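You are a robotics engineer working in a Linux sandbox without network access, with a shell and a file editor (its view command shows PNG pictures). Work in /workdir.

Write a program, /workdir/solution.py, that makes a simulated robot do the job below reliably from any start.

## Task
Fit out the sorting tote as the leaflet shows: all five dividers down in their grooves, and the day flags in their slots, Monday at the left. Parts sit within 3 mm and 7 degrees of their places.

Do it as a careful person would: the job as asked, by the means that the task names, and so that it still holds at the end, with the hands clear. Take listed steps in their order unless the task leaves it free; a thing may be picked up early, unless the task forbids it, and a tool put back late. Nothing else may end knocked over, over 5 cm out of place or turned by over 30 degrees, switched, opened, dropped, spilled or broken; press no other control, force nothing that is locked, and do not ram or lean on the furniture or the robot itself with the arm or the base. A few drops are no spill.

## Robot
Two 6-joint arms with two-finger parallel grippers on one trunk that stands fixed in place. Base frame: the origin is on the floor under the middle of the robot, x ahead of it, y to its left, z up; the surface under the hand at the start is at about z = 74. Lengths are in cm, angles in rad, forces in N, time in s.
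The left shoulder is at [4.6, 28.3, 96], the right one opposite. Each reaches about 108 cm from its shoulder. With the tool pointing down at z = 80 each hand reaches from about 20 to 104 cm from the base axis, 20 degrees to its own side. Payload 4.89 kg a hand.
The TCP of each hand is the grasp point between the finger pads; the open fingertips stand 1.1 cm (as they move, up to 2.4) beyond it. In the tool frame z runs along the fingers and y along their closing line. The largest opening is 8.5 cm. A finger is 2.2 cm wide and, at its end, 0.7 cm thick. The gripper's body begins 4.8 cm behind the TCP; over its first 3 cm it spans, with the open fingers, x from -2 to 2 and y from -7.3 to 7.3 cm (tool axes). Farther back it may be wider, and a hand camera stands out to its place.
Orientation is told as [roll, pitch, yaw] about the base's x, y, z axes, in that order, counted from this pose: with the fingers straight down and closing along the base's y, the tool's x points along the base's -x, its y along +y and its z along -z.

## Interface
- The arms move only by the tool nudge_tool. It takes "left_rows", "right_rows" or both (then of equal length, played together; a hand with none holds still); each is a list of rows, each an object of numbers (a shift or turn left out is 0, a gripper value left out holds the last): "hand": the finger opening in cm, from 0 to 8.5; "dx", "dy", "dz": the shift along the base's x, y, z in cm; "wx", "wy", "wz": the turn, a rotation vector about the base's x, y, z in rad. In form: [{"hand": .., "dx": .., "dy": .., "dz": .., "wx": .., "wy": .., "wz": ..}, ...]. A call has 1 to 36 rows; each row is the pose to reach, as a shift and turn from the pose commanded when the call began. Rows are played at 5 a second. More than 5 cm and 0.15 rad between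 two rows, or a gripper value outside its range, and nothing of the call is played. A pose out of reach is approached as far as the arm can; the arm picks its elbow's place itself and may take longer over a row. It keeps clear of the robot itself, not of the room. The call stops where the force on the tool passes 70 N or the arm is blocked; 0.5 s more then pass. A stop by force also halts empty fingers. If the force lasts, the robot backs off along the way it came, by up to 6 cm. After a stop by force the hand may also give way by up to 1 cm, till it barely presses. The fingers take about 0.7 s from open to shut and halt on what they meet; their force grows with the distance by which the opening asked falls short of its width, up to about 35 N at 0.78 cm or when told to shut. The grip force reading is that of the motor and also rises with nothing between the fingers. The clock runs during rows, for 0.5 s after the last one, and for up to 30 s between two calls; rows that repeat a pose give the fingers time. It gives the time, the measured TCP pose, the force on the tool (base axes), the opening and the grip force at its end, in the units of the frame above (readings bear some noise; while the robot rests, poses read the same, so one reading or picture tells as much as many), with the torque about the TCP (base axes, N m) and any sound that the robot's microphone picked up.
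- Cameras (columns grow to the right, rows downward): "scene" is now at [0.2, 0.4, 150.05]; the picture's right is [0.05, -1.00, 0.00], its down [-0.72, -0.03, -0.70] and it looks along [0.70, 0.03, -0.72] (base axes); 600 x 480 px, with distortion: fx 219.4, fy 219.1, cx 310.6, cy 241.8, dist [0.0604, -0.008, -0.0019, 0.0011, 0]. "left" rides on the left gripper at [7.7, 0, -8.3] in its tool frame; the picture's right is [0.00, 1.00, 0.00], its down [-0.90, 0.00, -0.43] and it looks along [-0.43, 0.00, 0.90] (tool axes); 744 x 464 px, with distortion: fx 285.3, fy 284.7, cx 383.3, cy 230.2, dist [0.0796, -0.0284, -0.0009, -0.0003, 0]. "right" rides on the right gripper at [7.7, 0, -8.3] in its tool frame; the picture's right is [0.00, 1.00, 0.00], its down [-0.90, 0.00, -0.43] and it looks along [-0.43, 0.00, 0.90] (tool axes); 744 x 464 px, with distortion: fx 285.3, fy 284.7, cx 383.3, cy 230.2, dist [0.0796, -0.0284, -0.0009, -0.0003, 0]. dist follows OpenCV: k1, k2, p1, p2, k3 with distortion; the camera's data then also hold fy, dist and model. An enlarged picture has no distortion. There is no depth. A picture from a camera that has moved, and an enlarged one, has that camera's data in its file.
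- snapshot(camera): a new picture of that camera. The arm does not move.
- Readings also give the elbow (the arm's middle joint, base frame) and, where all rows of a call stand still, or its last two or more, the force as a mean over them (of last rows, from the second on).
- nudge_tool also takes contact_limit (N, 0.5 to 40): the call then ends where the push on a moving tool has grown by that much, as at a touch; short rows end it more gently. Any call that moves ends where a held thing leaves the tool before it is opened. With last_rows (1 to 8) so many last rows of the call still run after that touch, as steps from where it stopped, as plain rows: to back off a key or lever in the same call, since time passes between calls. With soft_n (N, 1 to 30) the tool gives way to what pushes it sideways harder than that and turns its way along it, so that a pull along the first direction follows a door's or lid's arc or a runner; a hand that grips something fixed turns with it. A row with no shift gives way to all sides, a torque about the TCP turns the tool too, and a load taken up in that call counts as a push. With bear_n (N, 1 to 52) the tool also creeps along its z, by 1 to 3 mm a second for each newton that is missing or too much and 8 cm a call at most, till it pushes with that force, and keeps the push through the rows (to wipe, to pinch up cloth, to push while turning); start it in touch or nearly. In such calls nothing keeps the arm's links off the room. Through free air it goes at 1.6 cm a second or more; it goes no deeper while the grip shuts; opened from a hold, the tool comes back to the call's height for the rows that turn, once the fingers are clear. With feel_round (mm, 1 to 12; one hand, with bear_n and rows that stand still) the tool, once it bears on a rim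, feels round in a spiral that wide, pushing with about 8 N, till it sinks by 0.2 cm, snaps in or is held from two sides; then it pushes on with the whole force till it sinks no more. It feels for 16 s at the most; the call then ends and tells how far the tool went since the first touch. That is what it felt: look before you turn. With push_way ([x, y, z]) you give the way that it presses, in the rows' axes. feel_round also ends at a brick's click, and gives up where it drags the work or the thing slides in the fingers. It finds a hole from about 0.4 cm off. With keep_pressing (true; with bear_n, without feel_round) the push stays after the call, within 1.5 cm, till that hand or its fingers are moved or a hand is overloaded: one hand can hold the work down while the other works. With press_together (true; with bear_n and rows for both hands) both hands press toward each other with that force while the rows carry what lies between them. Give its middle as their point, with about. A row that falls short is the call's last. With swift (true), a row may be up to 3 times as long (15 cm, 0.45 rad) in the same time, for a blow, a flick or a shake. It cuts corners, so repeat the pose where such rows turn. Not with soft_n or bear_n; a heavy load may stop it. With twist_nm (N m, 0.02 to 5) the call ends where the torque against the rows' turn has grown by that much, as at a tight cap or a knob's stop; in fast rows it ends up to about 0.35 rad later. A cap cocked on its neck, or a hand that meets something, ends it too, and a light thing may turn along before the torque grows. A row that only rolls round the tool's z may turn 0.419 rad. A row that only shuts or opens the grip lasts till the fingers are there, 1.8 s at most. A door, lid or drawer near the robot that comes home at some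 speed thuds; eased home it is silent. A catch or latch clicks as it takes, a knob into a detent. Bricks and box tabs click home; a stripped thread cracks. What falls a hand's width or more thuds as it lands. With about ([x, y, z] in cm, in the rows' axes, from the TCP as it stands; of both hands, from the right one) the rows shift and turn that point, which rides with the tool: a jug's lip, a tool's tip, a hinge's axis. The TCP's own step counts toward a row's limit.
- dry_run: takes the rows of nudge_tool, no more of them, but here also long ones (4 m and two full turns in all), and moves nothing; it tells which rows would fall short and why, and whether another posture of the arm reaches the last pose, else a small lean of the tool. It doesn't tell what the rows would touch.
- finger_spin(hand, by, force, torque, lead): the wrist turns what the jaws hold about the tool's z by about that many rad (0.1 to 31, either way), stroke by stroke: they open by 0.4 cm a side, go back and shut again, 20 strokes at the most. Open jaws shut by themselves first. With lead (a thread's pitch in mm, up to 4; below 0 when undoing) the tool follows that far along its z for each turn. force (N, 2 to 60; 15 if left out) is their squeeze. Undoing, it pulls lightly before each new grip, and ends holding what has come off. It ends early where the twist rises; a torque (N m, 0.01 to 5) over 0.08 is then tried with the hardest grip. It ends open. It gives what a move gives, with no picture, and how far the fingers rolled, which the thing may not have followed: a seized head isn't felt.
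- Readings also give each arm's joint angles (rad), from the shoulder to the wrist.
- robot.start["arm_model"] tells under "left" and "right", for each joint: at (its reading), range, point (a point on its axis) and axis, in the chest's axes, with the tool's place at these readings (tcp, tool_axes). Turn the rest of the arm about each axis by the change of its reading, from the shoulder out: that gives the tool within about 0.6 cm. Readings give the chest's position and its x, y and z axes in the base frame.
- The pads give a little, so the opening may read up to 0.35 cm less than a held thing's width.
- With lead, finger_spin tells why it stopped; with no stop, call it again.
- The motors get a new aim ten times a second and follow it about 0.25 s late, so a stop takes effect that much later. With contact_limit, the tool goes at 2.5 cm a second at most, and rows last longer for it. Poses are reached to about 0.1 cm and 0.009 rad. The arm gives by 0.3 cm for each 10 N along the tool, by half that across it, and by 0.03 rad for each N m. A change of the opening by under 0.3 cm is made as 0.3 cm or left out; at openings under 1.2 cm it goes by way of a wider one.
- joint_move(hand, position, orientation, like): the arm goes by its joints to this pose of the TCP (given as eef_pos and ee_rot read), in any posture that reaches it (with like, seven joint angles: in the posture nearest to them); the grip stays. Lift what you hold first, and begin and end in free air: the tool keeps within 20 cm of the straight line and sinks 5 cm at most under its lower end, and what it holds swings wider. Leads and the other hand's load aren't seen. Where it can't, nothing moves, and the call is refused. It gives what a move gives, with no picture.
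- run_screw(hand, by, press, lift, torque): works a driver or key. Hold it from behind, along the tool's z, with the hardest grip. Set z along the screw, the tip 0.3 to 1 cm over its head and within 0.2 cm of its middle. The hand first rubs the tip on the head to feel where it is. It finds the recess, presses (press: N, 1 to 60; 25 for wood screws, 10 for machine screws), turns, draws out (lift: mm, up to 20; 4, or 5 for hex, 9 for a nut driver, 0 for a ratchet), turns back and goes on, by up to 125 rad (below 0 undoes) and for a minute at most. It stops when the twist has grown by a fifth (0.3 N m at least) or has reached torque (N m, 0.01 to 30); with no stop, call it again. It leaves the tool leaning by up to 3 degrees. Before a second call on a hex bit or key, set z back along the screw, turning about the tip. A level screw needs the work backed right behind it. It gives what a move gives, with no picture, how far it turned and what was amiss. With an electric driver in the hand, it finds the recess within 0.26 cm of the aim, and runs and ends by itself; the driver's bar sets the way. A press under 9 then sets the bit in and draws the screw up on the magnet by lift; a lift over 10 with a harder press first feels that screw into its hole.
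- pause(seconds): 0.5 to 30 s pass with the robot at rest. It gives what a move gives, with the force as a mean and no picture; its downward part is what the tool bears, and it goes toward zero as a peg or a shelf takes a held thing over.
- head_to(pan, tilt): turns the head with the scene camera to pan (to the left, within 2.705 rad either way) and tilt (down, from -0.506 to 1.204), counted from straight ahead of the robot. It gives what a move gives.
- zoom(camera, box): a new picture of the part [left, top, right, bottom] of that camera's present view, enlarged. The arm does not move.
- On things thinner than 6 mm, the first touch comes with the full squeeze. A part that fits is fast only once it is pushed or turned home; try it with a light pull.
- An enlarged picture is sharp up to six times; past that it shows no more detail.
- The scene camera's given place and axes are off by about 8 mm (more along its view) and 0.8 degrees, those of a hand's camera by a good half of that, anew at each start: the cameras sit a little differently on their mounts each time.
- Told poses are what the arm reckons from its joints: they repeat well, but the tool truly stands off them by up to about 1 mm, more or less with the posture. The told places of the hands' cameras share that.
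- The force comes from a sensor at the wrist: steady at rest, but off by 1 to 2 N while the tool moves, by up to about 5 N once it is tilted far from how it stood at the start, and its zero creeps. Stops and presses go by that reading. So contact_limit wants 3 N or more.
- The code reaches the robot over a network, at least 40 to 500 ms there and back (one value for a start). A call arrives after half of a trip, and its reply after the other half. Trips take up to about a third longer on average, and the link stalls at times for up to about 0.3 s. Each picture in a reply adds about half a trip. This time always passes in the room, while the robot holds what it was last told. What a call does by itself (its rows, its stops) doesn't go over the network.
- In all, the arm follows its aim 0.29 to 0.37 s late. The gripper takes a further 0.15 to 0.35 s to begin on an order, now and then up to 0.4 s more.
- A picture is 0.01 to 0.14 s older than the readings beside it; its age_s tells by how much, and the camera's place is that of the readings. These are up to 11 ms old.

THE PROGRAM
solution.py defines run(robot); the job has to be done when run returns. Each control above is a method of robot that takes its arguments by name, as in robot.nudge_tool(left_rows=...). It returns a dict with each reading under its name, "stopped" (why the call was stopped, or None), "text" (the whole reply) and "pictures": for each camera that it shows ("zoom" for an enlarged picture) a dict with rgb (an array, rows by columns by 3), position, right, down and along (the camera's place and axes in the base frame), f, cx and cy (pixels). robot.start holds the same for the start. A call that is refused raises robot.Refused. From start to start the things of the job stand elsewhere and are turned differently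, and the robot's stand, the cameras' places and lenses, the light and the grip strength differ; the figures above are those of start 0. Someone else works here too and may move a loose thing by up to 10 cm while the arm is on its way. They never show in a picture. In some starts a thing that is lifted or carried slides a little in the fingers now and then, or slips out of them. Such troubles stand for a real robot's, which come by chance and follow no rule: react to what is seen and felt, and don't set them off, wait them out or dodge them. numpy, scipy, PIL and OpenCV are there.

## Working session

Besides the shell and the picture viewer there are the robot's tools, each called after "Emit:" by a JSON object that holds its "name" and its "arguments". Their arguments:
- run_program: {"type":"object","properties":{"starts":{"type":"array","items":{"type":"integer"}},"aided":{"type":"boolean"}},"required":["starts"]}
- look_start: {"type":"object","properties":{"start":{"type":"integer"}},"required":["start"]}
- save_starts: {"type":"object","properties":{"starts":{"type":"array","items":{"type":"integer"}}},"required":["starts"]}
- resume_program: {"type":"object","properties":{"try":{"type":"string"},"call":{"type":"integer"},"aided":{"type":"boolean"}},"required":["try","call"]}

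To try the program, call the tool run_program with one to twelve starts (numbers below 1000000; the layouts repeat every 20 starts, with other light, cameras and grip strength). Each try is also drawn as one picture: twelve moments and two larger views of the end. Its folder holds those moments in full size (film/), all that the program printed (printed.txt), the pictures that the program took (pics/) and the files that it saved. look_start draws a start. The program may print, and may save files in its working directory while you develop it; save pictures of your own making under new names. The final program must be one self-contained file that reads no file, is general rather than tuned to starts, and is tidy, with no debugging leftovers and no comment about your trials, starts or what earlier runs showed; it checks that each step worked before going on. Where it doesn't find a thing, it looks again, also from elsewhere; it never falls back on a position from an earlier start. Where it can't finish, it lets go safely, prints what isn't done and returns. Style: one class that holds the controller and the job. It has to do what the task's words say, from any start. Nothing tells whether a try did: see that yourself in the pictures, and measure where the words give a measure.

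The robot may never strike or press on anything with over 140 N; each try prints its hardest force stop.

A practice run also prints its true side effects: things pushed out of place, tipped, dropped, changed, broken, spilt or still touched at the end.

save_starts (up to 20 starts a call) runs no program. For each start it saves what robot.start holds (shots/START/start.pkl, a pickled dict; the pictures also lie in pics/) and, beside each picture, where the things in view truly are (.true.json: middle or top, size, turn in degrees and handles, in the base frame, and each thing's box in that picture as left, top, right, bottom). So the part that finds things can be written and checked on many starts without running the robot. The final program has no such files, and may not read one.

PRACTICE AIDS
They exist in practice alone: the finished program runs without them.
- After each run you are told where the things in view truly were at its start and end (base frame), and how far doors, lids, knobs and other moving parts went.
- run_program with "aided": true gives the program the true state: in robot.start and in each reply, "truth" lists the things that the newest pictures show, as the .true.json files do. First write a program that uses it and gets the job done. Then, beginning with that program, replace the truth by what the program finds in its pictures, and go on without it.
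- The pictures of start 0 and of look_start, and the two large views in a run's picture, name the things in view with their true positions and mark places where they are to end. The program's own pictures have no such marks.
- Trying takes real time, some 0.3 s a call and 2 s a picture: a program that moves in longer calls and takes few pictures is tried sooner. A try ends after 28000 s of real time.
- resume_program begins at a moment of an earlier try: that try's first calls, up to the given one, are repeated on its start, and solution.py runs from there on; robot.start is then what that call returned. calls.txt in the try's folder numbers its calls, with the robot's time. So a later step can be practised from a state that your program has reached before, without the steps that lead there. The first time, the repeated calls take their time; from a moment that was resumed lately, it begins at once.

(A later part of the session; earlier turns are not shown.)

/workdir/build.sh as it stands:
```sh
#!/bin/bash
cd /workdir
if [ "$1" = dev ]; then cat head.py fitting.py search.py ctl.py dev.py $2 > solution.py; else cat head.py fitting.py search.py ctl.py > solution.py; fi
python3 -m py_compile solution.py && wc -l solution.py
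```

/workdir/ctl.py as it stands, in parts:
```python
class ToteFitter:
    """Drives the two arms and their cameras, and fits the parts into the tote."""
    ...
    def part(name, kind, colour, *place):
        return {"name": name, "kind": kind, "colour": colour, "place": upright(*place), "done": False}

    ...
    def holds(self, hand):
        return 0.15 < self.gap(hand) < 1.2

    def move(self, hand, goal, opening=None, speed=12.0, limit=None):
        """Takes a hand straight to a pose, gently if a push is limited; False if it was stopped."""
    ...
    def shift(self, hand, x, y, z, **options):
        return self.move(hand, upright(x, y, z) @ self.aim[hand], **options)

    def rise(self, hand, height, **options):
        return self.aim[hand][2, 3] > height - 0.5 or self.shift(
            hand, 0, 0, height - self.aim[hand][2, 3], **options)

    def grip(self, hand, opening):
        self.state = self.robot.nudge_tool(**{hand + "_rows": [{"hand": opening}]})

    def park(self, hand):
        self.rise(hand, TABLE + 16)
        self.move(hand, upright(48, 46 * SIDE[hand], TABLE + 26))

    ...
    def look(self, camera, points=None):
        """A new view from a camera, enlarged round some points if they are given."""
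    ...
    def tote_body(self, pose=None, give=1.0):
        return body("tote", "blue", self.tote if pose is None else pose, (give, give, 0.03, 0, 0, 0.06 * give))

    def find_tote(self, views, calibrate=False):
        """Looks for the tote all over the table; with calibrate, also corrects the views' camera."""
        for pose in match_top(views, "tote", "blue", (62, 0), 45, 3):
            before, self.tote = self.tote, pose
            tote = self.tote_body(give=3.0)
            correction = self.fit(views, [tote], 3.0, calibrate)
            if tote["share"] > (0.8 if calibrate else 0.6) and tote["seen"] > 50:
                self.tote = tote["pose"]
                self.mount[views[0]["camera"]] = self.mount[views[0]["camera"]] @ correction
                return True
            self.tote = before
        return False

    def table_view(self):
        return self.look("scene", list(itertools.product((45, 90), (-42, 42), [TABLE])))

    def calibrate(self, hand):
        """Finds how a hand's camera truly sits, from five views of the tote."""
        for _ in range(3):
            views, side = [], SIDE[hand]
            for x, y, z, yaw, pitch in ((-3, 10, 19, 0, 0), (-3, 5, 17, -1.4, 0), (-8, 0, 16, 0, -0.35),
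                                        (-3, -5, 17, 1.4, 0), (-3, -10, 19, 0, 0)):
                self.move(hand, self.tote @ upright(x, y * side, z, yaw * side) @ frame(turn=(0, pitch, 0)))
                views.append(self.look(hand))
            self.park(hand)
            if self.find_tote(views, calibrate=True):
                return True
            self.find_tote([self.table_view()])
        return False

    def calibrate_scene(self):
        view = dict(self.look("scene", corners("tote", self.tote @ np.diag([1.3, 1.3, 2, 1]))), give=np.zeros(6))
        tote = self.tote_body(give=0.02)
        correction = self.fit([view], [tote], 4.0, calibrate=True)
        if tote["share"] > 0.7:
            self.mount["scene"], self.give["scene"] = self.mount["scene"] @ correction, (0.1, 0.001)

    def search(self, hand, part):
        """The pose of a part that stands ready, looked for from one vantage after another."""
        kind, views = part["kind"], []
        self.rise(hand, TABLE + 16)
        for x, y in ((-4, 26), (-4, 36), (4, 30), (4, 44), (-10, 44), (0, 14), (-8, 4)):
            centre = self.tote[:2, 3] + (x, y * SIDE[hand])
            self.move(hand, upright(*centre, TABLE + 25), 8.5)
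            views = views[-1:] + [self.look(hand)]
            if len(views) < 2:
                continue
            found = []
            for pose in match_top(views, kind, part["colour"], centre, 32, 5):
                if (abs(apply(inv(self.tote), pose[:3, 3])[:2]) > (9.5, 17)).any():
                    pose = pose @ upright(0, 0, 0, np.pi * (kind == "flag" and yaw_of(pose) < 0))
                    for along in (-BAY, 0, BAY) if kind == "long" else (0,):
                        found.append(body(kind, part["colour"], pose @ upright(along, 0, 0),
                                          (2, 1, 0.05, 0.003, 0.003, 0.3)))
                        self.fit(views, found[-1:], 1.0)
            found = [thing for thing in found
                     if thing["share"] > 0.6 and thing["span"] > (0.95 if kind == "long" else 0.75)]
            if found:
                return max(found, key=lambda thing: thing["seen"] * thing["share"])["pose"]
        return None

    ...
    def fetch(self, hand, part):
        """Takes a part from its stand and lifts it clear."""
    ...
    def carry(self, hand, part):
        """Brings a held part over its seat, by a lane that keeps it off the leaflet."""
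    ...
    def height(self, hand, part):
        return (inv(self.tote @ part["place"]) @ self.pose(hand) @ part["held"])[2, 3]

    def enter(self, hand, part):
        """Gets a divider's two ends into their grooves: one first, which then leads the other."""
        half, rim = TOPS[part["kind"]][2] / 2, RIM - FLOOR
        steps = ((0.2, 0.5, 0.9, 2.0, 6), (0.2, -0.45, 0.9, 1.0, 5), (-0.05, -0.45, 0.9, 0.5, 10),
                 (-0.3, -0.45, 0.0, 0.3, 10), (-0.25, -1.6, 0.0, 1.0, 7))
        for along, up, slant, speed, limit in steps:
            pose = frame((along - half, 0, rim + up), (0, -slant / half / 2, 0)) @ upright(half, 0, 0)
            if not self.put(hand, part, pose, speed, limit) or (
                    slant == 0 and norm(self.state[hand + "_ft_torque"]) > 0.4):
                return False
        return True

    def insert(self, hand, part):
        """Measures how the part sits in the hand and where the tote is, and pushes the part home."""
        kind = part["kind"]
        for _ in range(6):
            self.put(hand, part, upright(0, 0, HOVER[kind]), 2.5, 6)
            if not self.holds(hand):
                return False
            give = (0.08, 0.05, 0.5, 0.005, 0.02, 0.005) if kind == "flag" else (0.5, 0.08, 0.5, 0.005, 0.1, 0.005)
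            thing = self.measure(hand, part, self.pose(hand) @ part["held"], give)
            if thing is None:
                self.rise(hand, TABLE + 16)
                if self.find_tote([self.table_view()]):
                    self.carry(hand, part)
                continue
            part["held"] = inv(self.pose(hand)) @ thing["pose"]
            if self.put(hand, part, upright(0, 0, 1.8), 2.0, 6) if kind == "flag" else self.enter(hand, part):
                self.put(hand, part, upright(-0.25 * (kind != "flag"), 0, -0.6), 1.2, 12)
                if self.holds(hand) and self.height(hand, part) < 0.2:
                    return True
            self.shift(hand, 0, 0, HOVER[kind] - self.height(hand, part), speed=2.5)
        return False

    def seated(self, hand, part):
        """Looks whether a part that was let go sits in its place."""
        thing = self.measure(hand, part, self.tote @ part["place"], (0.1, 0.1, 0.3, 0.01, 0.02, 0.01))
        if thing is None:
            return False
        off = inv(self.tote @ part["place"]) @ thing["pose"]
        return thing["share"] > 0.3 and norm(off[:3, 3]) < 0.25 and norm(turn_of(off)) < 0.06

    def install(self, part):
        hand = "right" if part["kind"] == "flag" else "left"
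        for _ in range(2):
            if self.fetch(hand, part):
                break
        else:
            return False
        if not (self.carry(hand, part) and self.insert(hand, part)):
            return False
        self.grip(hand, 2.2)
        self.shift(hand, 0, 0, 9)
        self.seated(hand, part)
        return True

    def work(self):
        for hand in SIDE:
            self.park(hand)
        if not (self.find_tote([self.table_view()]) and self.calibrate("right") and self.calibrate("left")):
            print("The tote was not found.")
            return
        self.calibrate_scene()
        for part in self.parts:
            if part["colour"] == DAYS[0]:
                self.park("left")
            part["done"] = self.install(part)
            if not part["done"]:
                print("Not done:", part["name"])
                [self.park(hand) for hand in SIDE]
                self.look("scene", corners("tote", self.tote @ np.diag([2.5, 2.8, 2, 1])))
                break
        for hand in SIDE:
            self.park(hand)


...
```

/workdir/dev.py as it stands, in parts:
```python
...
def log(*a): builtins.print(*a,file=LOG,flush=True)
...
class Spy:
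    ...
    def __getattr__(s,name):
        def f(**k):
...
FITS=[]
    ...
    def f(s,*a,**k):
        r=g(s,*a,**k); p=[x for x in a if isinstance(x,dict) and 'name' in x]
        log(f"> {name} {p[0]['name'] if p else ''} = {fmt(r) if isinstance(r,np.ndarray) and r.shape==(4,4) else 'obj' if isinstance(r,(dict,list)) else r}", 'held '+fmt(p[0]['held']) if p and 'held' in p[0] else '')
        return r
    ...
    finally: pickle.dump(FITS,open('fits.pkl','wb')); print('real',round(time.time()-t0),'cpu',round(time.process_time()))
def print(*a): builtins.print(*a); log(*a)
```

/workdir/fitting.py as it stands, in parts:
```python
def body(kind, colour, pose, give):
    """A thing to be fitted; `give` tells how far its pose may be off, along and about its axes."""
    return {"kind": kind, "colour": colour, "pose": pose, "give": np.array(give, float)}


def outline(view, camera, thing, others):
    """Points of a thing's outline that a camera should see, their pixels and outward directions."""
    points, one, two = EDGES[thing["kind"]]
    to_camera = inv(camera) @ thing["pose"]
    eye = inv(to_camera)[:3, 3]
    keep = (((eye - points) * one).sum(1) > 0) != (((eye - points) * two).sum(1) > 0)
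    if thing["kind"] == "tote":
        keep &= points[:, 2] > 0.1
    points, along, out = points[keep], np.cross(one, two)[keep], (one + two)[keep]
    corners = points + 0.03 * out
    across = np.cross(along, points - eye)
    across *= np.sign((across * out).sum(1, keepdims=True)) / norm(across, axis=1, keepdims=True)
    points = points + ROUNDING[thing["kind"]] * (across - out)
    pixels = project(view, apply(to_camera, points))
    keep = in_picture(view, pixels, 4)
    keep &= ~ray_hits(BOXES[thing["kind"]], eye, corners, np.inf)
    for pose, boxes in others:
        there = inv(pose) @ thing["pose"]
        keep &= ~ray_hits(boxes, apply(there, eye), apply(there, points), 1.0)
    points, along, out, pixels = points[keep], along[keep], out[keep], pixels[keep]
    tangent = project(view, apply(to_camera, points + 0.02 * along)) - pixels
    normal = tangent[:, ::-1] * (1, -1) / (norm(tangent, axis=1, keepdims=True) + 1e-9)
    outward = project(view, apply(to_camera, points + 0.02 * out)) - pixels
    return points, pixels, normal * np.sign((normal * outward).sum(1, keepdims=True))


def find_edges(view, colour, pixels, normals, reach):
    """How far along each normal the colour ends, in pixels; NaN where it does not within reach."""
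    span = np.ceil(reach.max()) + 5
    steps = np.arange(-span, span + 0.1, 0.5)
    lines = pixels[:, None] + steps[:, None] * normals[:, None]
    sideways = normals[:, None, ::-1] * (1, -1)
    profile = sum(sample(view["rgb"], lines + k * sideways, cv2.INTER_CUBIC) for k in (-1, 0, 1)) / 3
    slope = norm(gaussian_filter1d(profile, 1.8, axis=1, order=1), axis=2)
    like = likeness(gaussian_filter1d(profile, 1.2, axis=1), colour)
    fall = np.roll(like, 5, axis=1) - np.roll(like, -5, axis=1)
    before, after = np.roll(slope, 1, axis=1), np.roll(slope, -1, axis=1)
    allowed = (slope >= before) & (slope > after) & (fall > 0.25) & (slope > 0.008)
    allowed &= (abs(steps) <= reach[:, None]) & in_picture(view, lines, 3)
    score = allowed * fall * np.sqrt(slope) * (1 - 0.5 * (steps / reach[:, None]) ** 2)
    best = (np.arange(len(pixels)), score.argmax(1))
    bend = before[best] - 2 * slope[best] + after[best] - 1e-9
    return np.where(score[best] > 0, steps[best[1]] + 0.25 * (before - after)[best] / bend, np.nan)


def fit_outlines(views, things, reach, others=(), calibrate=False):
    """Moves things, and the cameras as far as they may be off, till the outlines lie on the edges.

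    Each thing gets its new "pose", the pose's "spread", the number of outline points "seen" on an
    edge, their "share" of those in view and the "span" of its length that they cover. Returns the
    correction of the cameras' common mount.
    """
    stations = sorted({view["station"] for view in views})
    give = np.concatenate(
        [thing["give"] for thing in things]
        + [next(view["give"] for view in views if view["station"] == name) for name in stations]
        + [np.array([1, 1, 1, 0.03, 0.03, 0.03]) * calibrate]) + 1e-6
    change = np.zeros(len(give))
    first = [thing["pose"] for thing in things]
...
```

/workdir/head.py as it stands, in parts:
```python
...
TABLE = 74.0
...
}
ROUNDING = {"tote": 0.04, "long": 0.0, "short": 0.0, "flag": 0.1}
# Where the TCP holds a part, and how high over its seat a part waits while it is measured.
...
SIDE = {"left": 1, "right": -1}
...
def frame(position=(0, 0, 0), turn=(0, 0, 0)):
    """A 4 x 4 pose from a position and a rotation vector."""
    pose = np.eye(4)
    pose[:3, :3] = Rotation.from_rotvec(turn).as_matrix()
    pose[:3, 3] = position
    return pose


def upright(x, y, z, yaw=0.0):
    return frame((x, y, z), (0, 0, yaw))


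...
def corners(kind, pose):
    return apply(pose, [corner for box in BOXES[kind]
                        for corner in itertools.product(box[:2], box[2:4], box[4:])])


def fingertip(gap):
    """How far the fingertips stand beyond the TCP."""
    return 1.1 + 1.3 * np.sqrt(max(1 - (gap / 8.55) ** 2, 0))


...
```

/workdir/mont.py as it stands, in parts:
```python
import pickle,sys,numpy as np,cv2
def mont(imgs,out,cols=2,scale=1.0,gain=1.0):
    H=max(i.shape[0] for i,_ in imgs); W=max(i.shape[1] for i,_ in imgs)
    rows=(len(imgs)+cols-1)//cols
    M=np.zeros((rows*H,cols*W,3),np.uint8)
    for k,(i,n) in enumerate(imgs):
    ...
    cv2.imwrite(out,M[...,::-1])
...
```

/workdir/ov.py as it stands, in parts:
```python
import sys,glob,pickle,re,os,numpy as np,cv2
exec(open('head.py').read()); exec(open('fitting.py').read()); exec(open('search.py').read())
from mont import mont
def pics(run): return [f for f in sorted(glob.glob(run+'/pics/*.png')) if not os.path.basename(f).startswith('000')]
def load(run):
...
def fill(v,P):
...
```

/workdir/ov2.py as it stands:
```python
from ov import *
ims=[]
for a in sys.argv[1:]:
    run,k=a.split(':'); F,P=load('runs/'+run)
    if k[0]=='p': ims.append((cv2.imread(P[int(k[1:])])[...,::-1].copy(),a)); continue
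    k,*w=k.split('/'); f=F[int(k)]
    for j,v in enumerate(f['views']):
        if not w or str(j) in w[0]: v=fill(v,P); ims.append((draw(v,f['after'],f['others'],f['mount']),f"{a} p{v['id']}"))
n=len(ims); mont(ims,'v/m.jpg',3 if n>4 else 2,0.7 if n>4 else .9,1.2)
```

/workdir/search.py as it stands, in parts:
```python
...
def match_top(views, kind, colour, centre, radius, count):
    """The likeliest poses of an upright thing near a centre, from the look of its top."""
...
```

```bash
cd /workdir && grep -h -B3 "> seated.*False" runs/010*/log.txt | grep -v "^>\|^--\|tote" | cut -c1-220; grep -B14 "> measure long" runs/010_start14/log.txt | cut -c1-220 | tail -9;  grep -B4 "> measure long" runs/010_start9/log.txt | cut -c1-220; grep -B4 "> measure long" runs/010_start3/log.txt | cut -c1-220
```

```text
 fit31 [34, 35] short grey [69.64 -4.69 74.17 | -0.008 -0.007 -0.026] d[-0.07 -0.10 -0.21 | -0.008 -0.007 -0.001] seen 93 share 0.85 span 0.9 sp [0.077 0.035 0.093 0.003 0.012 0.001]
 fit30 [42, 43] short grey [61.07 1.21 74.61 | -0.014 -0.014 -0.016] d[-0.06 -0.12 0.21 | -0.014 -0.014 0.002] seen 172 share 0.83 span 1.0 sp [0.071 0.033 0.158 0.002 0.013 0.001]
 fit15 [18, 19] long grey [63.97 -1.22 74.14 | -0.024 -0.007 -1.554] d[-0.05 -0.08 -0.27 | -0.024 -0.007 -0.003] seen 307 share 0.97 span 1.0 sp [0.049 0.037 0.026 0.003 0.001 0.001]
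 fit38 [53, 54] short grey [63.09 8.16 74.69 | -0.006 -0.023 0.017] d[-0.10 -0.02 0.26 | -0.006 -0.023 0.001] seen 180 share 0.81 span 1.0 sp [0.075 0.034 0.114 0.002 0.012 0.001]
 fit36 [50, 51] short grey [56.49 12.42 74.09 | 0.002 -0.002 0.091] d[-0.02 0.04 -0.31 | 0.002 -0.002 0.004] seen 116 share 0.81 span 0.9 sp [0.074 0.045 0.089 0.006 0.009 0.001]
  #39 t103.7 l n5 d(8.21,0.00,0.01)  cl -> [61.56, -12.07, 89.57] [0.002, -0.005, -1.595] F[0.1, -0.2, -0.5] T[0.02, 0.01, 0.01] gap0.41  
    TRUE long divider [61.5, -12.0, 86.2] yaw -91.0 tilt 0 [83.1, 89.3] was [53.3, -12.0, 86.2] -91.0
> carry long divider = True held [-0.06 0.00 -5.84 | 0.000 0.001 0.000]
  #40 t106.3 l n8 d(-0.01,-0.00,-3.33)  cl6 -> [61.55, -12.12, 86.26] [0.002, 0.004, -1.595] F[0.0, -0.1, 0.0] T[0.02, 0.01, 0.01] gap0.41  
    TRUE long divider [61.5, -12.0, 82.9] yaw -91.0 tilt 0 [79.9, 86.0] was [61.5, -12.0, 86.2] -91.0
   rel [0.01 0.04 6.02 | 0.002 0.005 0.002] want [0.00 0.00 6.00 | 0.000 0.000 0.000]
 fit17 [15, 16, 17] tote blue [62.30 -12.09 73.99 | 0.000 0.000 -0.025] d[-0.02 -0.05 -0.01 | 0.000 -0.000 0.000] seen 159 share 1.00 span 0.4 sp [0.034 0.103 0.021 0.    0.    0.001]
 fit17 [15, 16, 17] long grey [61.57 -12.05 80.22 | 0.002 -0.014 -1.594] d[0.02 0.01 -0.20 | 0.000 -0.019 0.001] seen 243 share 0.91 span 0.9 sp [0.094 0.031 0.1   0.001 0.006 0.001]
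> measure long divider = obj held [-0.06 0.00 -5.84 | 0.000 0.001 0.000]
    TRUE long divider [58.7, 5.0, 83.1] yaw -81.0 tilt 0 [80.1, 86.1] was [58.7, 5.0, 86.5] -81.0
   rel [-0.01 0.02 6.02 | -0.002 0.000 0.002] want [0.00 0.00 6.00 | 0.000 0.000 0.000]
 fit57 [20, 21, 22] tote blue [59.57 4.98 74.00 | 0.000 -0.000 0.157] d[0.03 -0.08 -0.00 | 0.000 0.000 0.000] seen 163 share 0.99 span 0.8 sp [0.032 0.051 0.021 0.    0.    0.001]
 fit57 [20, 21, 22] long grey [58.77 4.95 80.12 | -0.001 0.000 -1.412] d[0.00 0.02 -0.29 | 0.001 -0.000 -0.000] seen 250 share 0.98 span 1.0 sp [0.05  0.03  0.024 0.001 0.001 0.001]
> measure long divider = obj held [0.03 0.00 -5.76 | 0.000 -0.007 0.000]
--
  #65 t134.2 l n1 d(0.00,0.00,0.00) 2.2 cl -> [58.77, 5.09, 80.47] [-0.003, 0.007, -1.414] F[-0.1, 0.3, 0.5] T[-0.04, 0.0, 0.0] gap2.21  
  #66 t136.0 l n5 d(0.00,0.00,9.00)  cl -> [58.77, 5.06, 89.46] [-0.003, 0.007, -1.414] F[0.1, 0.6, -0.3] T[-0.07, 0.01, -0.01] gap2.21  
 fit58 [23, 24] tote blue [59.56 5.13 73.99 | 0.000 -0.000 0.155] d[0.01 0.15 -0.01 | 0.000 0.000 -0.002] seen 96 share 1.00 span 1.0 sp [0.034 0.04  0.021 0.    0.    0.001]
 fit58 [23, 24] long grey [58.74 5.04 74.43 | -0.001 -0.002 -1.417] d[-0.19 -0.02 0.04 | -0.001 -0.002 -0.003] seen 231 share 0.77 span 1.0 sp [0.04  0.033 0.025 0.001 0.001 0.001]
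> measure long divider = obj held [0.03 0.02 -6.06 | 0.001 -0.007 -0.000]
    TRUE long divider [64.0, -1.4, 83.4] yaw -89.0 tilt 0 [80.4, 86.4] was [64.1, -1.4, 86.8] -89.0
   rel [0.03 -0.00 6.03 | 0.000 -0.000 0.000] want [0.00 0.00 6.00 | 0.000 0.000 0.000]
 fit14 [15, 16, 17] tote blue [64.85 -1.25 74.00 | -0.000 0.000 0.019] d[0.02 -0.03 0.00 | 0.000 -0.000 0.001] seen 166 share 1.00 span 0.7 sp [0.033 0.067 0.021 0.    0.    0.001]
 fit14 [15, 16, 17] long grey [64.04 -1.41 80.18 | -0.002 -0.010 -1.554] d[0.15 0.01 -0.25 | -0.002 -0.010 -0.002] seen 269 share 0.92 span 1.0 sp [0.066 0.03  0.027 0.001 0.001 0.001]
> measure long divider = obj held [-0.06 0.00 -5.82 | 0.000 -0.000 0.000]
--
  #50 t105.7 l n1 d(0.00,0.00,0.00) 2.2 cl -> [64.06, -1.01, 80.26] [0.002, 0.007, -1.553] F[0.0, 0.1, 0.3] T[-0.05, -0.02, 0.01] gap2.21  
  #51 t107.4 l n5 d(0.00,0.00,9.00)  cl -> [64.07, -0.99, 88.89] [0.002, 0.007, -1.553] F[-0.5, 0.1, -0.4] T[-0.03, -0.07, 0.0] gap2.21  
 fit15 [18, 19] tote blue [64.89 -1.15 74.00 | -0.000 -0.000 0.017] d[0.04 0.11 -0.00 | -0.000 -0.000 -0.003] seen 97 share 0.99 span 1.0 sp [0.034 0.05  0.021 0.    0.    0.001]
 fit15 [18, 19] long grey [63.97 -1.22 74.14 | -0.024 -0.007 -1.554] d[-0.05 -0.08 -0.27 | -0.024 -0.007 -0.003] seen 307 share 0.97 span 1.0 sp [0.049 0.037 0.026 0.003 0.001 0.001]
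> measure long divider = obj held [0.09 0.01 -6.07 | -0.002 -0.010 -0.002]
```

```bash
cd /workdir && python3 ov2.py 010_start3:14 010_start14:17
```

```text
(no output)
```

View /workdir/v/m.jpg

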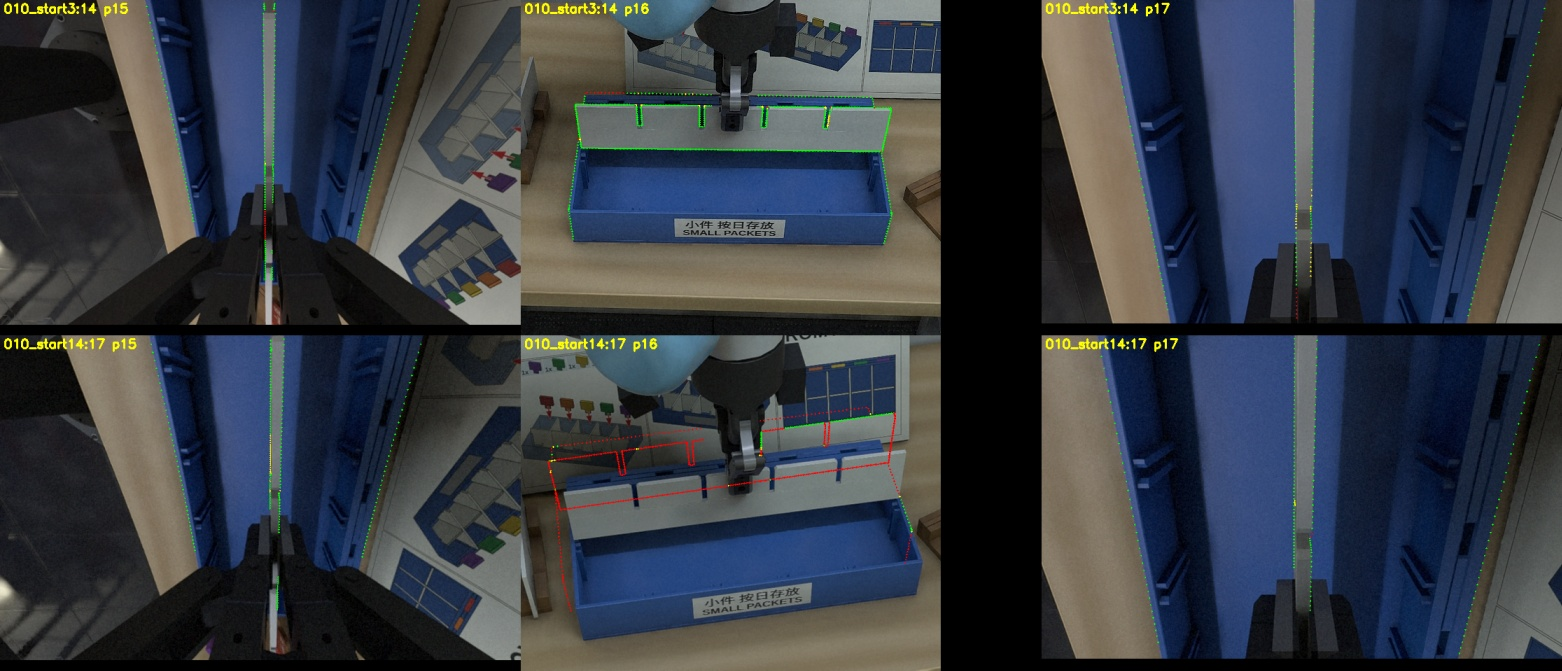

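```bash
cd /workdir && grep -H -B2 "> calibrate_scene" runs/010*/log.txt | grep -v "^--\|= None" | sed 's/runs.010_//; s/.log.txt//; s/ sp .*//; s/tote blue.*seen/seen/' | paste - - | cut -c1-200; grep "fit0 " runs/010_start14/log.txt | cut -c1-200; python3 ov2.py 010_start3:3 010_start14:3 010_start14:0 010_start3:15/1
```

```text
start0- fit3 [11] seen 193 share 1.00 span 1.0	start0-  mount [-0.71 0.33 0.80 | 0.006 -0.002 -0.009]
start10- fit3 [11] seen 192 share 0.99 span 1.0	start10-  mount [0.13 -0.67 -0.74 | -0.010 -0.007 0.010]
start13- fit3 [11] seen 188 share 0.97 span 1.0	start13-  mount [-0.24 -0.21 1.38 | -0.013 0.012 0.002]
start14- fit3 [11] seen 72 share 0.37 span 0.8	start14-  mount [-0.37 0.76 -3.57 | 0.001 0.004 -0.013]
start15- fit3 [11] seen 193 share 1.00 span 1.0	start15-  mount [0.11 0.21 0.57 | -0.002 -0.009 -0.009]
start16- fit3 [11] seen 192 share 0.99 span 1.0	start16-  mount [-0.61 0.14 -0.12 | -0.001 0.006 -0.002]
start17- fit3 [11] seen 192 share 0.99 span 1.0	start17-  mount [0.13 0.13 0.76 | -0.013 0.010 -0.001]
start2- fit3 [11] seen 183 share 0.95 span 1.0	start2-  mount [0.72 -0.37 0.20 | 0.009 0.018 0.000]
start3- fit3 [11] seen 179 share 0.93 span 1.0	start3-  mount [-0.39 -0.74 1.39 | -0.021 0.020 -0.016]
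start4- fit3 [11] seen 193 share 1.00 span 1.0	start4-  mount [0.62 -0.62 -0.74 | -0.002 0.012 -0.011]
start5- fit3 [11] seen 193 share 1.00 span 1.0	start5-  mount [-0.04 0.22 1.55 | 0.012 0.000 -0.003]
start9- fit3 [11] seen 192 share 0.99 span 1.0	start9-  mount [0.50 0.21 0.81 | -0.001 0.006 0.004]
 fit0 [0] tote blue [61.06 -12.37 74.00 | -0.000 0.000 -0.033] d[4.06 -0.29 -0.00 | -0.000 0.000 -0.062] seen 183 share 0.95 span 1.0 sp [1.08  1.419 0.03  0.    0.    0.019]
```

View /workdir/v/m.jpg

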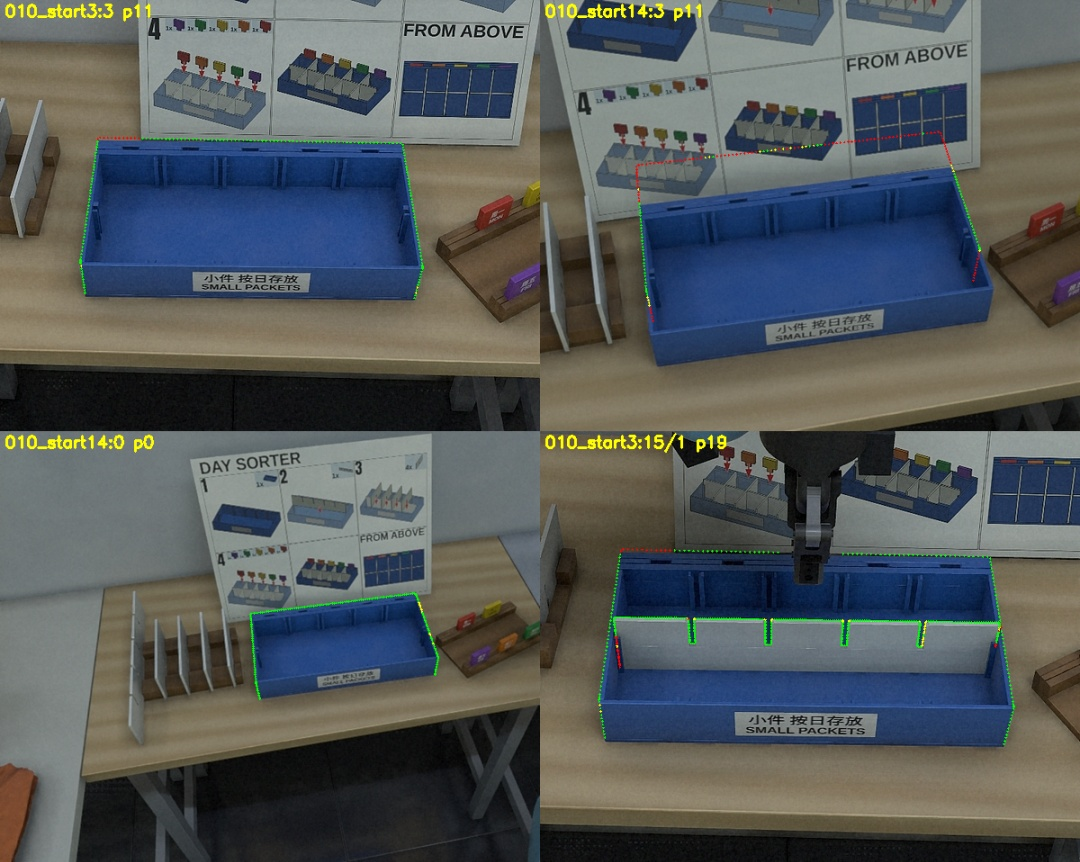

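```bash
cd /workdir && cat > t_cal.py <<'EOF'
from ov import *
import ov
np.set_printoptions(precision=2,suppress=True,linewidth=220)
src=open('fitting.py').read()
def variant(bottom,chroma):
    s=src
    if bottom: s=s.replace('keep &= points[:, 2] > 0.1','keep &= (points[:, 2] > 0.1) | (view["camera"]=="scene")')
    if chroma: s=s.replace('slope = norm(gaussian_filter1d(profile, 1.8, axis=1, order=1), axis=2)','slope = norm(gaussian_filter1d(profile - (colour=="blue")*%s*profile.mean(2,keepdims=True), 1.8, axis=1, order=1), axis=2)'%chroma)
    g=dict(vars(ov)); exec(s,g); return g['fit_outlines']
runs=sorted(glob.glob('runs/010*'))
for bottom,chroma in ((0,0),(1,0),(0,1),(1,1)):
    fit=variant(bottom,chroma); out=[]; sh=[]
    for run in runs:
        F,P=load(run); f=F[3]; v=fill(f['views'][0],P); true=f['before'][0]['pose']; old=f['mount'] if f['after'][0]['share']>.7 else np.eye(4)
        v['give']=np.repeat((1,.02),3); t=body('tote','blue',true,(3,3,.03,0,0,.2)); fit([v],[t],2.0)
        m=inv(v['pose'])@true@inv(t['pose'])@v['fitted']; sh.append(t['share'])
        # seated long divider seen by the scene camera alone
        g=[x for x in F if len(x['before'])==2 and x['before'][1]['kind']=='long' and len(x['views'])==2]
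        if not g: out.append(np.nan); continue
        g=g[0]; w=fill(g['views'][1],P); w['pose']=w['pose']@inv(old)@m; w['give']=np.repeat((.1,.001),3)
        T=[body('tote','blue',g['after'][0]['pose'],(.02,)*3+(0,0,0))]; T.append(body('long','grey',T[0]['pose']@upright(-.8,0,.4,-np.pi/2),(.1,.01,.5,0,.02,0)))
        fit([w],T,.6); out.append(T[1]['pose'][2,3]-74.4)
    print(bottom,chroma,np.array(out),'share',np.array(sh))
EOF
python3 t_cal.py
```

```text
0 0 [ 0.03 -0.05  0.01   nan  0.01  0.01 -0.01  0.02 -0.19  0.03  0.02  0.01] share [1.   0.99 0.97 0.37 1.   0.99 0.99 0.95 0.94 1.   1.   0.99]
1 0 [-0.02 -0.02 -0.02   nan -0.04 -0.01 -0.03 -0.01  0.01  0.   -0.01 -0.02] share [1.   0.99 0.98 0.4  1.   1.   1.   0.96 0.9  1.   1.   1.  ]
0 1 [ 0.02 -0.02 -0.     nan -0.01 -0.01 -0.01  0.01  0.02  0.02  0.02  0.  ] share [1.   1.   1.   0.46 1.   1.   1.   0.96 1.   1.   1.   1.  ]
1 1 [-0.04 -0.04 -0.04   nan -0.05 -0.04 -0.05 -0.03 -0.02 -0.02 -0.03 -0.05] share [1.   1.   1.   0.26 1.   1.   1.   0.97 1.   1.   1.   1.  ]
```

```bash
cd /workdir && python3 - <<'EOF'
s=open('fitting.py').read()
s=s.replace('''    slope = norm(gaussian_filter1d(profile, 1.8, axis=1, order=1), axis=2)
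''','''    # The tote's edge is a change of hue; brightness alone would also answer to the leaflet behind it.
    signal = profile - (colour == "blue") * profile.mean(2, keepdims=True)
    slope = norm(gaussian_filter1d(signal, 1.8, axis=1, order=1), axis=2)
''')
s=s.replace('''    edge, their "share" of those in view and the "span" of its length that they cover. Returns the
    correction of the cameras' common mount.''','''    edge, their "share" of those in view and the "span" of its length that they cover. Returns the
    correction of the cameras' common mount.''')
open('fitting.py','w').write(s)
s=open('ctl.py').read()
a=s.index('    def find_tote('); b=s.index('    def search(')
s=s[:a]+'''    def find_tote(self, views, calibrate=False):
        """Looks for the tote all over the table; with calibrate, also corrects the views' camera."""
        found = []
        for pose, along in itertools.product(match_top(views, "tote", "blue", (62, 0), 45, 2), (0, -2, 2, -4, 4)):
            tote = self.tote_body(pose @ upright(along, 0, 0), 3.0)
            tote["mount"] = self.fit(views, [tote], 2.0, calibrate)
            tote["camera"] = views[0]["fitted"]
            if tote["share"] > (0.8 if calibrate else 0.6) and tote["seen"] > 50:
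                found.append(tote)
                if tote["share"] > 0.95:
                    break
        if not found:
            return None
        tote = best_of(found)
        self.tote = tote["pose"]
        self.mount[views[0]["camera"]] = self.mount[views[0]["camera"]] @ tote["mount"]
        return tote

    def table_view(self):
        return self.look("scene", list(itertools.product((45, 90), (-42, 42), [TABLE])))

    def calibrate_hand(self, hand):
        """Finds how a hand's camera truly sits, from five views of the tote."""
        views, side = [], SIDE[hand]
        for x, y, z, yaw, pitch in ((-3, 10, 19, 0, 0), (-3, 5, 17, -1.4, 0), (-8, 0, 16, 0, -0.35),
                                    (-3, -5, 17, 1.4, 0), (-3, -10, 19, 0, 0)):
            self.move(hand, self.tote @ upright(x, y * side, z, yaw * side) @ frame(turn=(0, pitch, 0)))
            views.append(self.look(hand))
        self.park(hand)
        return self.find_tote(views, calibrate=True)

    def calibrate(self):
        """Finds the tote and makes all three cameras agree on it."""
        for _ in range(4):
            right = self.find_tote([self.table_view()]) and self.calibrate_hand("right")
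            if not right:
                continue
            view = self.look("scene", corners("tote", self.tote @ np.diag([1.3, 1.3, 2, 1])))
            scene, left = self.find_tote([view]), self.calibrate_hand("left")
            if scene and left and norm(left["pose"][:3, 3] - right["pose"][:3, 3]) < 0.5:
                self.mount["scene"] = inv(view["pose"]) @ self.tote @ inv(scene["pose"]) @ scene["camera"]
                self.give["scene"] = (0.1, 0.001)
                return True
        return False

'''+s[b:]
s=s.replace('return max(found, key=lambda thing: thing["seen"] * thing["share"])["pose"]','return best_of(found)["pose"]')
s=s.replace('''        if not (self.find_tote([self.table_view()]) and self.calibrate("right") and self.calibrate("left")):
            print("The tote was not found.")
            return
        self.calibrate_scene()
''','''        if not self.calibrate():
            print("The tote was not found.")
            return
''')
s=s.replace('''        steps = ((0.2, 0.5, 0.9, 2.0, 6), (0.2, -0.45, 0.9, 1.0, 5), (-0.05, -0.45, 0.9, 0.5, 10),
                 (-0.3, -0.45, 0.0, 0.3, 10), (-0.25, -1.6, 0.0, 1.0, 7))''','''        steps = ((0.2, 0.6, 1.3, 2.0, 6), (0.2, -0.65, 1.3, 1.0, 5), (-0.05, -0.65, 1.3, 0.5, 10),
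                 (-0.3, -0.65, 0.0, 0.3, 10), (-0.25, -1.6, 0.0, 1.0, 7))''')
s=s.replace('self.height(hand, part) < 0.2:','self.height(hand, part) < 0.6:')
s=s.replace('''        self.grip(hand, 2.2)
        self.shift(hand, 0, 0, 9)
        self.seated(hand, part)
        return True
''','''        self.grip(hand, 2.2)
        self.shift(hand, 0, 0, 4)
        ok = self.press(hand, part)
        self.seated(hand, part)
        return ok
''')
s=s.replace('''    def seated(self''','''    def press(self, hand, part):
        """Presses on a part's top with shut fingers; True if it is felt at the height of its seat."""
        top = self.tote @ part["place"] @ upright(0, 0, HEIGHT[part["kind"]] + fingertip(0))
        top = top @ upright(0, 0, 0, np.pi * ((inv(top) @ self.aim[hand])[0, 0] < 0))
        self.move(hand, top @ upright(0, 0, 1.5), 0.0, speed=4)
        touched = not self.move(hand, top @ upright(0, 0, -0.8), speed=1.2, limit=8)
        off = self.pose(hand)[2, 3] - top[2, 3]
        print("press", round(off, 2))
        self.shift(hand, 0, 0, 7)
        return touched and abs(off) < 0.25

    def seated(self''')
open('ctl.py','w').write(s)
s=open('head.py').read()
s=s.replace('''ROUNDING =''','''HEIGHT = {"long": 6.0, "short": 6.0, "flag": 4.2}
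ROUNDING =''')
open('head.py','w').write(s)
s=open('fitting.py').read()
s=s.replace('''def outline(view''','''def best_of(things):
    return max(things, key=lambda thing: thing["seen"] * thing["share"])


def outline(view''')
open('fitting.py','w').write(s)
s=open('dev.py').read()
s=s.replace("def print(*a): builtins.print(*a); log(*a)","def print(*a):\n    if str(a[0])[0].isupper(): builtins.print(*a)\n    log(*a)")
open('dev.py','w').write(s)
EOF
cat > drop.py <<'EOF'

class Dropper(Spy):
    """opens the fingers at a chosen row after arming"""
    fuse=None
    def nudge_tool(s,**k):
        f=Spy.__getattr__(s,'nudge_tool')
        for h in SIDE:
            r=k.get(h+'_rows')
            if r and s.fuse is not None and s.hand==h:
                if s.fuse<len(r):
                    n=int(s.fuse); r=[dict(x) for x in r[:n+4]]
                    for x in r[n:]: x['hand']=2.4
                    s.fuse=None; f(**{**k,h+'_rows':r}); o=f(**{h+'_rows':[{'hand':0.}]}); log('DROPPED'); s.dropped=True
                    return dict(o,stopped='the held thing left the tool')
                s.fuse-=len(r)
        o=f(**k)
        for h in SIDE:
            r=k.get(h+'_rows')
            if r and s.plan is not None and r==[{'hand':0.0}] and .2<o[h+'_finger_gap']<1.2: s.fuse,s.hand,s.plan=s.plan,h,None
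        return o
    plan=None; dropped=False
EOF
cat drop.py - > exp4.py <<'EOF'

def run(robot):
    R=Dropper(robot); s=ToteFitter(R); rng=np.random.default_rng(int(1000*robot.start['left_eef_pos'][0]+robot.start['right_eef_pos'][2]*77))
    for hand in SIDE: s.park(hand)
    s.calibrate(); out=[]
    first=int(rng.choice([0,0,1,1,2,3,4])); drops={first,min(first+1,4),5,6,7}
    try:
      for i,p in enumerate(s.parts[:8]):
        hand='left' if i<5 else 'right'
        if i==5: s.park('left')
        if i not in drops:
            if i<first: p['done']=s.install(p)
            continue
        R.plan=int(rng.integers(4,18) if rng.random()<.65 else rng.integers(18,34)); plan=R.plan; R.dropped=False
        if s.fetch(hand,p): s.carry(hand,p)
        if not R.dropped:
            R.plan=R.fuse=None
            if s.holds(hand): s.grip(hand,2.4)
            else: continue
        c=s.pose(hand)[:2,3]; s.rise(hand,TABLE+16); V=[]
        for d in ((-10,-7),(-10,7),(0,7),(0,-7)):
            s.move(hand,upright(*(c+d),TABLE+25),8.5); V.append(s.look(hand))
        s.park(hand); V.append(s.look('scene',[(c[0]+a,c[1]+b,TABLE) for a in(-20,20) for b in (-22,22)]))
        tr=R.r.snapshot(camera='scene'); R.np+=1
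        out.append(dict(part=dict(p),plan=plan,centre=c,tote=s.tote,done=[q['done'] for q in s.parts],views=[{k:w for k,w in v.items() if k!='rgb'} for v in V],truth=tr['truth']))
    finally: pickle.dump(out,open('drops.pkl','wb')); pickle.dump(FITS,open('fits.pkl','wb'))
EOF
./build.sh dev exp4.py
```

```text
768 solution.py
```

Emit:
{"name": "run_program", "arguments": {"starts": [14], "aided": true}}

```text
start 14: the program ran to its end; ended at 441 s after 206 calls; force stops 0; side effects: none; picture: runs/011_start14/film.png
truly, at the start (base frame, cm): sorting tote middle [62.2, -12.1, 76.5], turned -92.0 degrees; long divider middle [64.0, 24.2, 77.8], turned 2.0 degrees; short divider middle [64.1, 20.2, 77.8], turned 2.0 degrees; short divider middle [64.2, 16.2, 77.8], turned 2.0 degrees; short divider middle [64.3, 12.2, 77.8], turned 2.0 degrees; short divider middle [64.4, 8.2, 77.8], turned 2.0 degrees; red day flag middle [62.1, -35.8, 77.0], turned -71.0 degrees; orange day flag middle [55.5, -41.4, 77.0], turned -71.0 degrees; yellow day flag middle [64.1, -41.7, 77.0], turned -71.0 degrees; green day flag middle [57.6, -47.3, 77.0], turned -71.0 degrees; purple day flag middle [53.5, -35.5, 77.0], turned -71.0 degrees; divider stand middle [64.2, 16.2, 75.2], turned -88.0 degrees; leaflet middle [81.7, -12.0, 88.2], turned -90.0 degrees; flag stand middle [59.3, -40.1, 75.1], turned -71.0 degrees; return label middle [50.9, -64.5, 81.5], turned -90.0 degrees; label feeder middle [54.9, -64.5, 77.7], turned -90.0 degrees
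truly, at the end (base frame, cm): sorting tote middle [62.6, -4.2, 76.5], turned -103.0 degrees; long divider middle [61.8, -4.0, 77.4], turned -103.0 degrees; short divider middle [59.7, -13.1, 77.4], turned -13.0 degrees; short divider middle [61.3, -7.0, 80.4], turned -13.0 degrees; short divider middle [62.6, -0.2, 80.3], turned -13.0 degrees; short divider middle [64.8, 13.4, 77.8], turned -10.0 degrees; red day flag middle [61.4, -17.8, 74.8], turned -73.0 degrees; orange day flag middle [57.2, -9.9, 74.8], turned -108.0 degrees; yellow day flag middle [60.2, -41.7, 76.9], turned -72.0 degrees; green day flag middle [57.6, -47.3, 77.0], turned -71.0 degrees; purple day flag middle [53.5, -35.5, 77.0], turned -71.0 degrees; folded orange t-shirt middle [38.4, 47.7, 77.0], turned -89.0 degrees; return label middle [50.9, -64.5, 81.5], turned -90.0 degrees; folded orange t-shirt middle [38.9, 48.2, 75.0], turned -91.0 degrees; flag stand middle [59.3, -40.1, 75.1], turned -71.0 degrees; label feeder middle [54.9, -64.5, 77.7], turned -90.0 degrees
```

```bash
cd /workdir && grep "^>\|press\|DROP\|TRUE sorting" runs/011_start14/log.txt | cut -c1-110 | head -70; cat > dv.py <<'EOF'
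from ov import *
ims=[]
for run in sys.argv[1:]:
    P=pics(run)
    for k,d in enumerate(pickle.load(open(run+'/drops.pkl','rb'))):
        v=fill(d['views'][-1],P); ims.append((v['raw'],f"{run[5:].replace('start','')}:{k} {d['part']['name'][:7]} t{d['plan']}"))
n=len(ims); mont(ims,'v/m.jpg',3 if n<7 else 6,.8 if n<7 else .5,1.3)
EOF
python3 dv.py runs/011_start14
```

```text
> find_tote  = obj 
> find_tote  = obj 
> calibrate_hand  = obj 
> find_tote  = obj 
> find_tote  = obj 
> calibrate_hand  = obj 
> calibrate  = True 
> search long divider = [64.02 24.27 74.79 | -0.003 -0.002 0.029] 
> fetch long divider = True held [0.00 0.00 -5.82 | 0.000 -0.005 0.000]
> carry long divider = True held [0.00 0.00 -5.82 | 0.000 -0.005 0.000]
> measure long divider = obj held [0.00 0.00 -5.82 | 0.000 -0.005 0.000]
> enter long divider = True held [0.06 0.02 -5.81 | -0.002 -0.005 0.002]
> insert long divider = True held [0.06 0.02 -5.81 | -0.002 -0.005 0.002]
press -0.02
> press long divider = True held [0.06 0.02 -5.81 | -0.002 -0.005 0.002]
> measure long divider = obj held [0.06 0.02 -5.81 | -0.002 -0.005 0.002]
> seated long divider = True held [0.06 0.02 -5.81 | -0.002 -0.005 0.002]
> install long divider = True held [0.06 0.02 -5.81 | -0.002 -0.005 0.002]
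> search short divider 1 = [64.16 20.27 74.79 | -0.001 0.001 0.030] 
> fetch short divider 1 = True held [2.16 0.00 -5.84 | 0.000 -0.003 0.000]
> carry short divider 1 = True held [2.16 0.00 -5.84 | 0.000 -0.003 0.000]
> measure short divider 1 = obj held [2.16 0.00 -5.84 | 0.000 -0.003 0.000]
> enter short divider 1 = True held [2.19 0.03 -5.79 | -0.000 -0.000 0.001]
> insert short divider 1 = True held [2.19 0.03 -5.79 | -0.000 -0.000 0.001]
press 0.01
> press short divider 1 = True held [2.19 0.03 -5.79 | -0.000 -0.000 0.001]
> measure short divider 1 = obj held [2.19 0.03 -5.79 | -0.000 -0.000 0.001]
> seated short divider 1 = True held [2.19 0.03 -5.79 | -0.000 -0.000 0.001]
> install short divider 1 = True held [2.19 0.03 -5.79 | -0.000 -0.000 0.001]
> search short divider 2 = [64.28 16.29 74.78 | -0.001 0.002 0.030] 
> fetch short divider 2 = True held [2.10 0.00 -5.79 | 0.000 0.001 0.000]
DROPPED
> carry short divider 2 = False held [2.10 0.00 -5.79 | 0.000 0.001 0.000]
> search short divider 3 = [64.37 12.29 74.78 | -0.000 0.001 0.029] 
> fetch short divider 3 = True held [2.06 0.00 -5.77 | 0.000 -0.001 0.000]
DROPPED
> carry short divider 3 = False held [2.06 0.00 -5.77 | 0.000 -0.001 0.000]
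> search red flag = [62.11 -35.83 74.86 | -0.001 0.001 1.902] 
> fetch red flag = True held [-0.03 0.00 -4.63 | 0.000 -0.001 0.000]
DROPPED
> carry red flag = False held [-0.03 0.00 -4.63 | 0.000 -0.001 0.000]
> search orange flag = [55.52 -41.36 74.86 | -0.003 -0.000 1.906] 
> fetch orange flag = True held [0.02 0.00 -4.58 | 0.000 0.006 0.000]
    TRUE sorting tote [62.6, -4.2, 76.5] yaw -103.0 tilt 0 [74.0, 79.0] was [62.2, -12.1, 76.5] -92.0
DROPPED
> carry orange flag = False held [0.02 0.00 -4.58 | 0.000 0.006 0.000]
> search yellow flag = [64.11 -41.69 74.84 | -0.002 -0.001 1.916] 
> fetch yellow flag = True held [-0.02 0.00 -4.60 | 0.000 0.004 0.000]
DROPPED
> carry yellow flag = False held [-0.02 0.00 -4.60 | 0.000 0.004 0.000]
```

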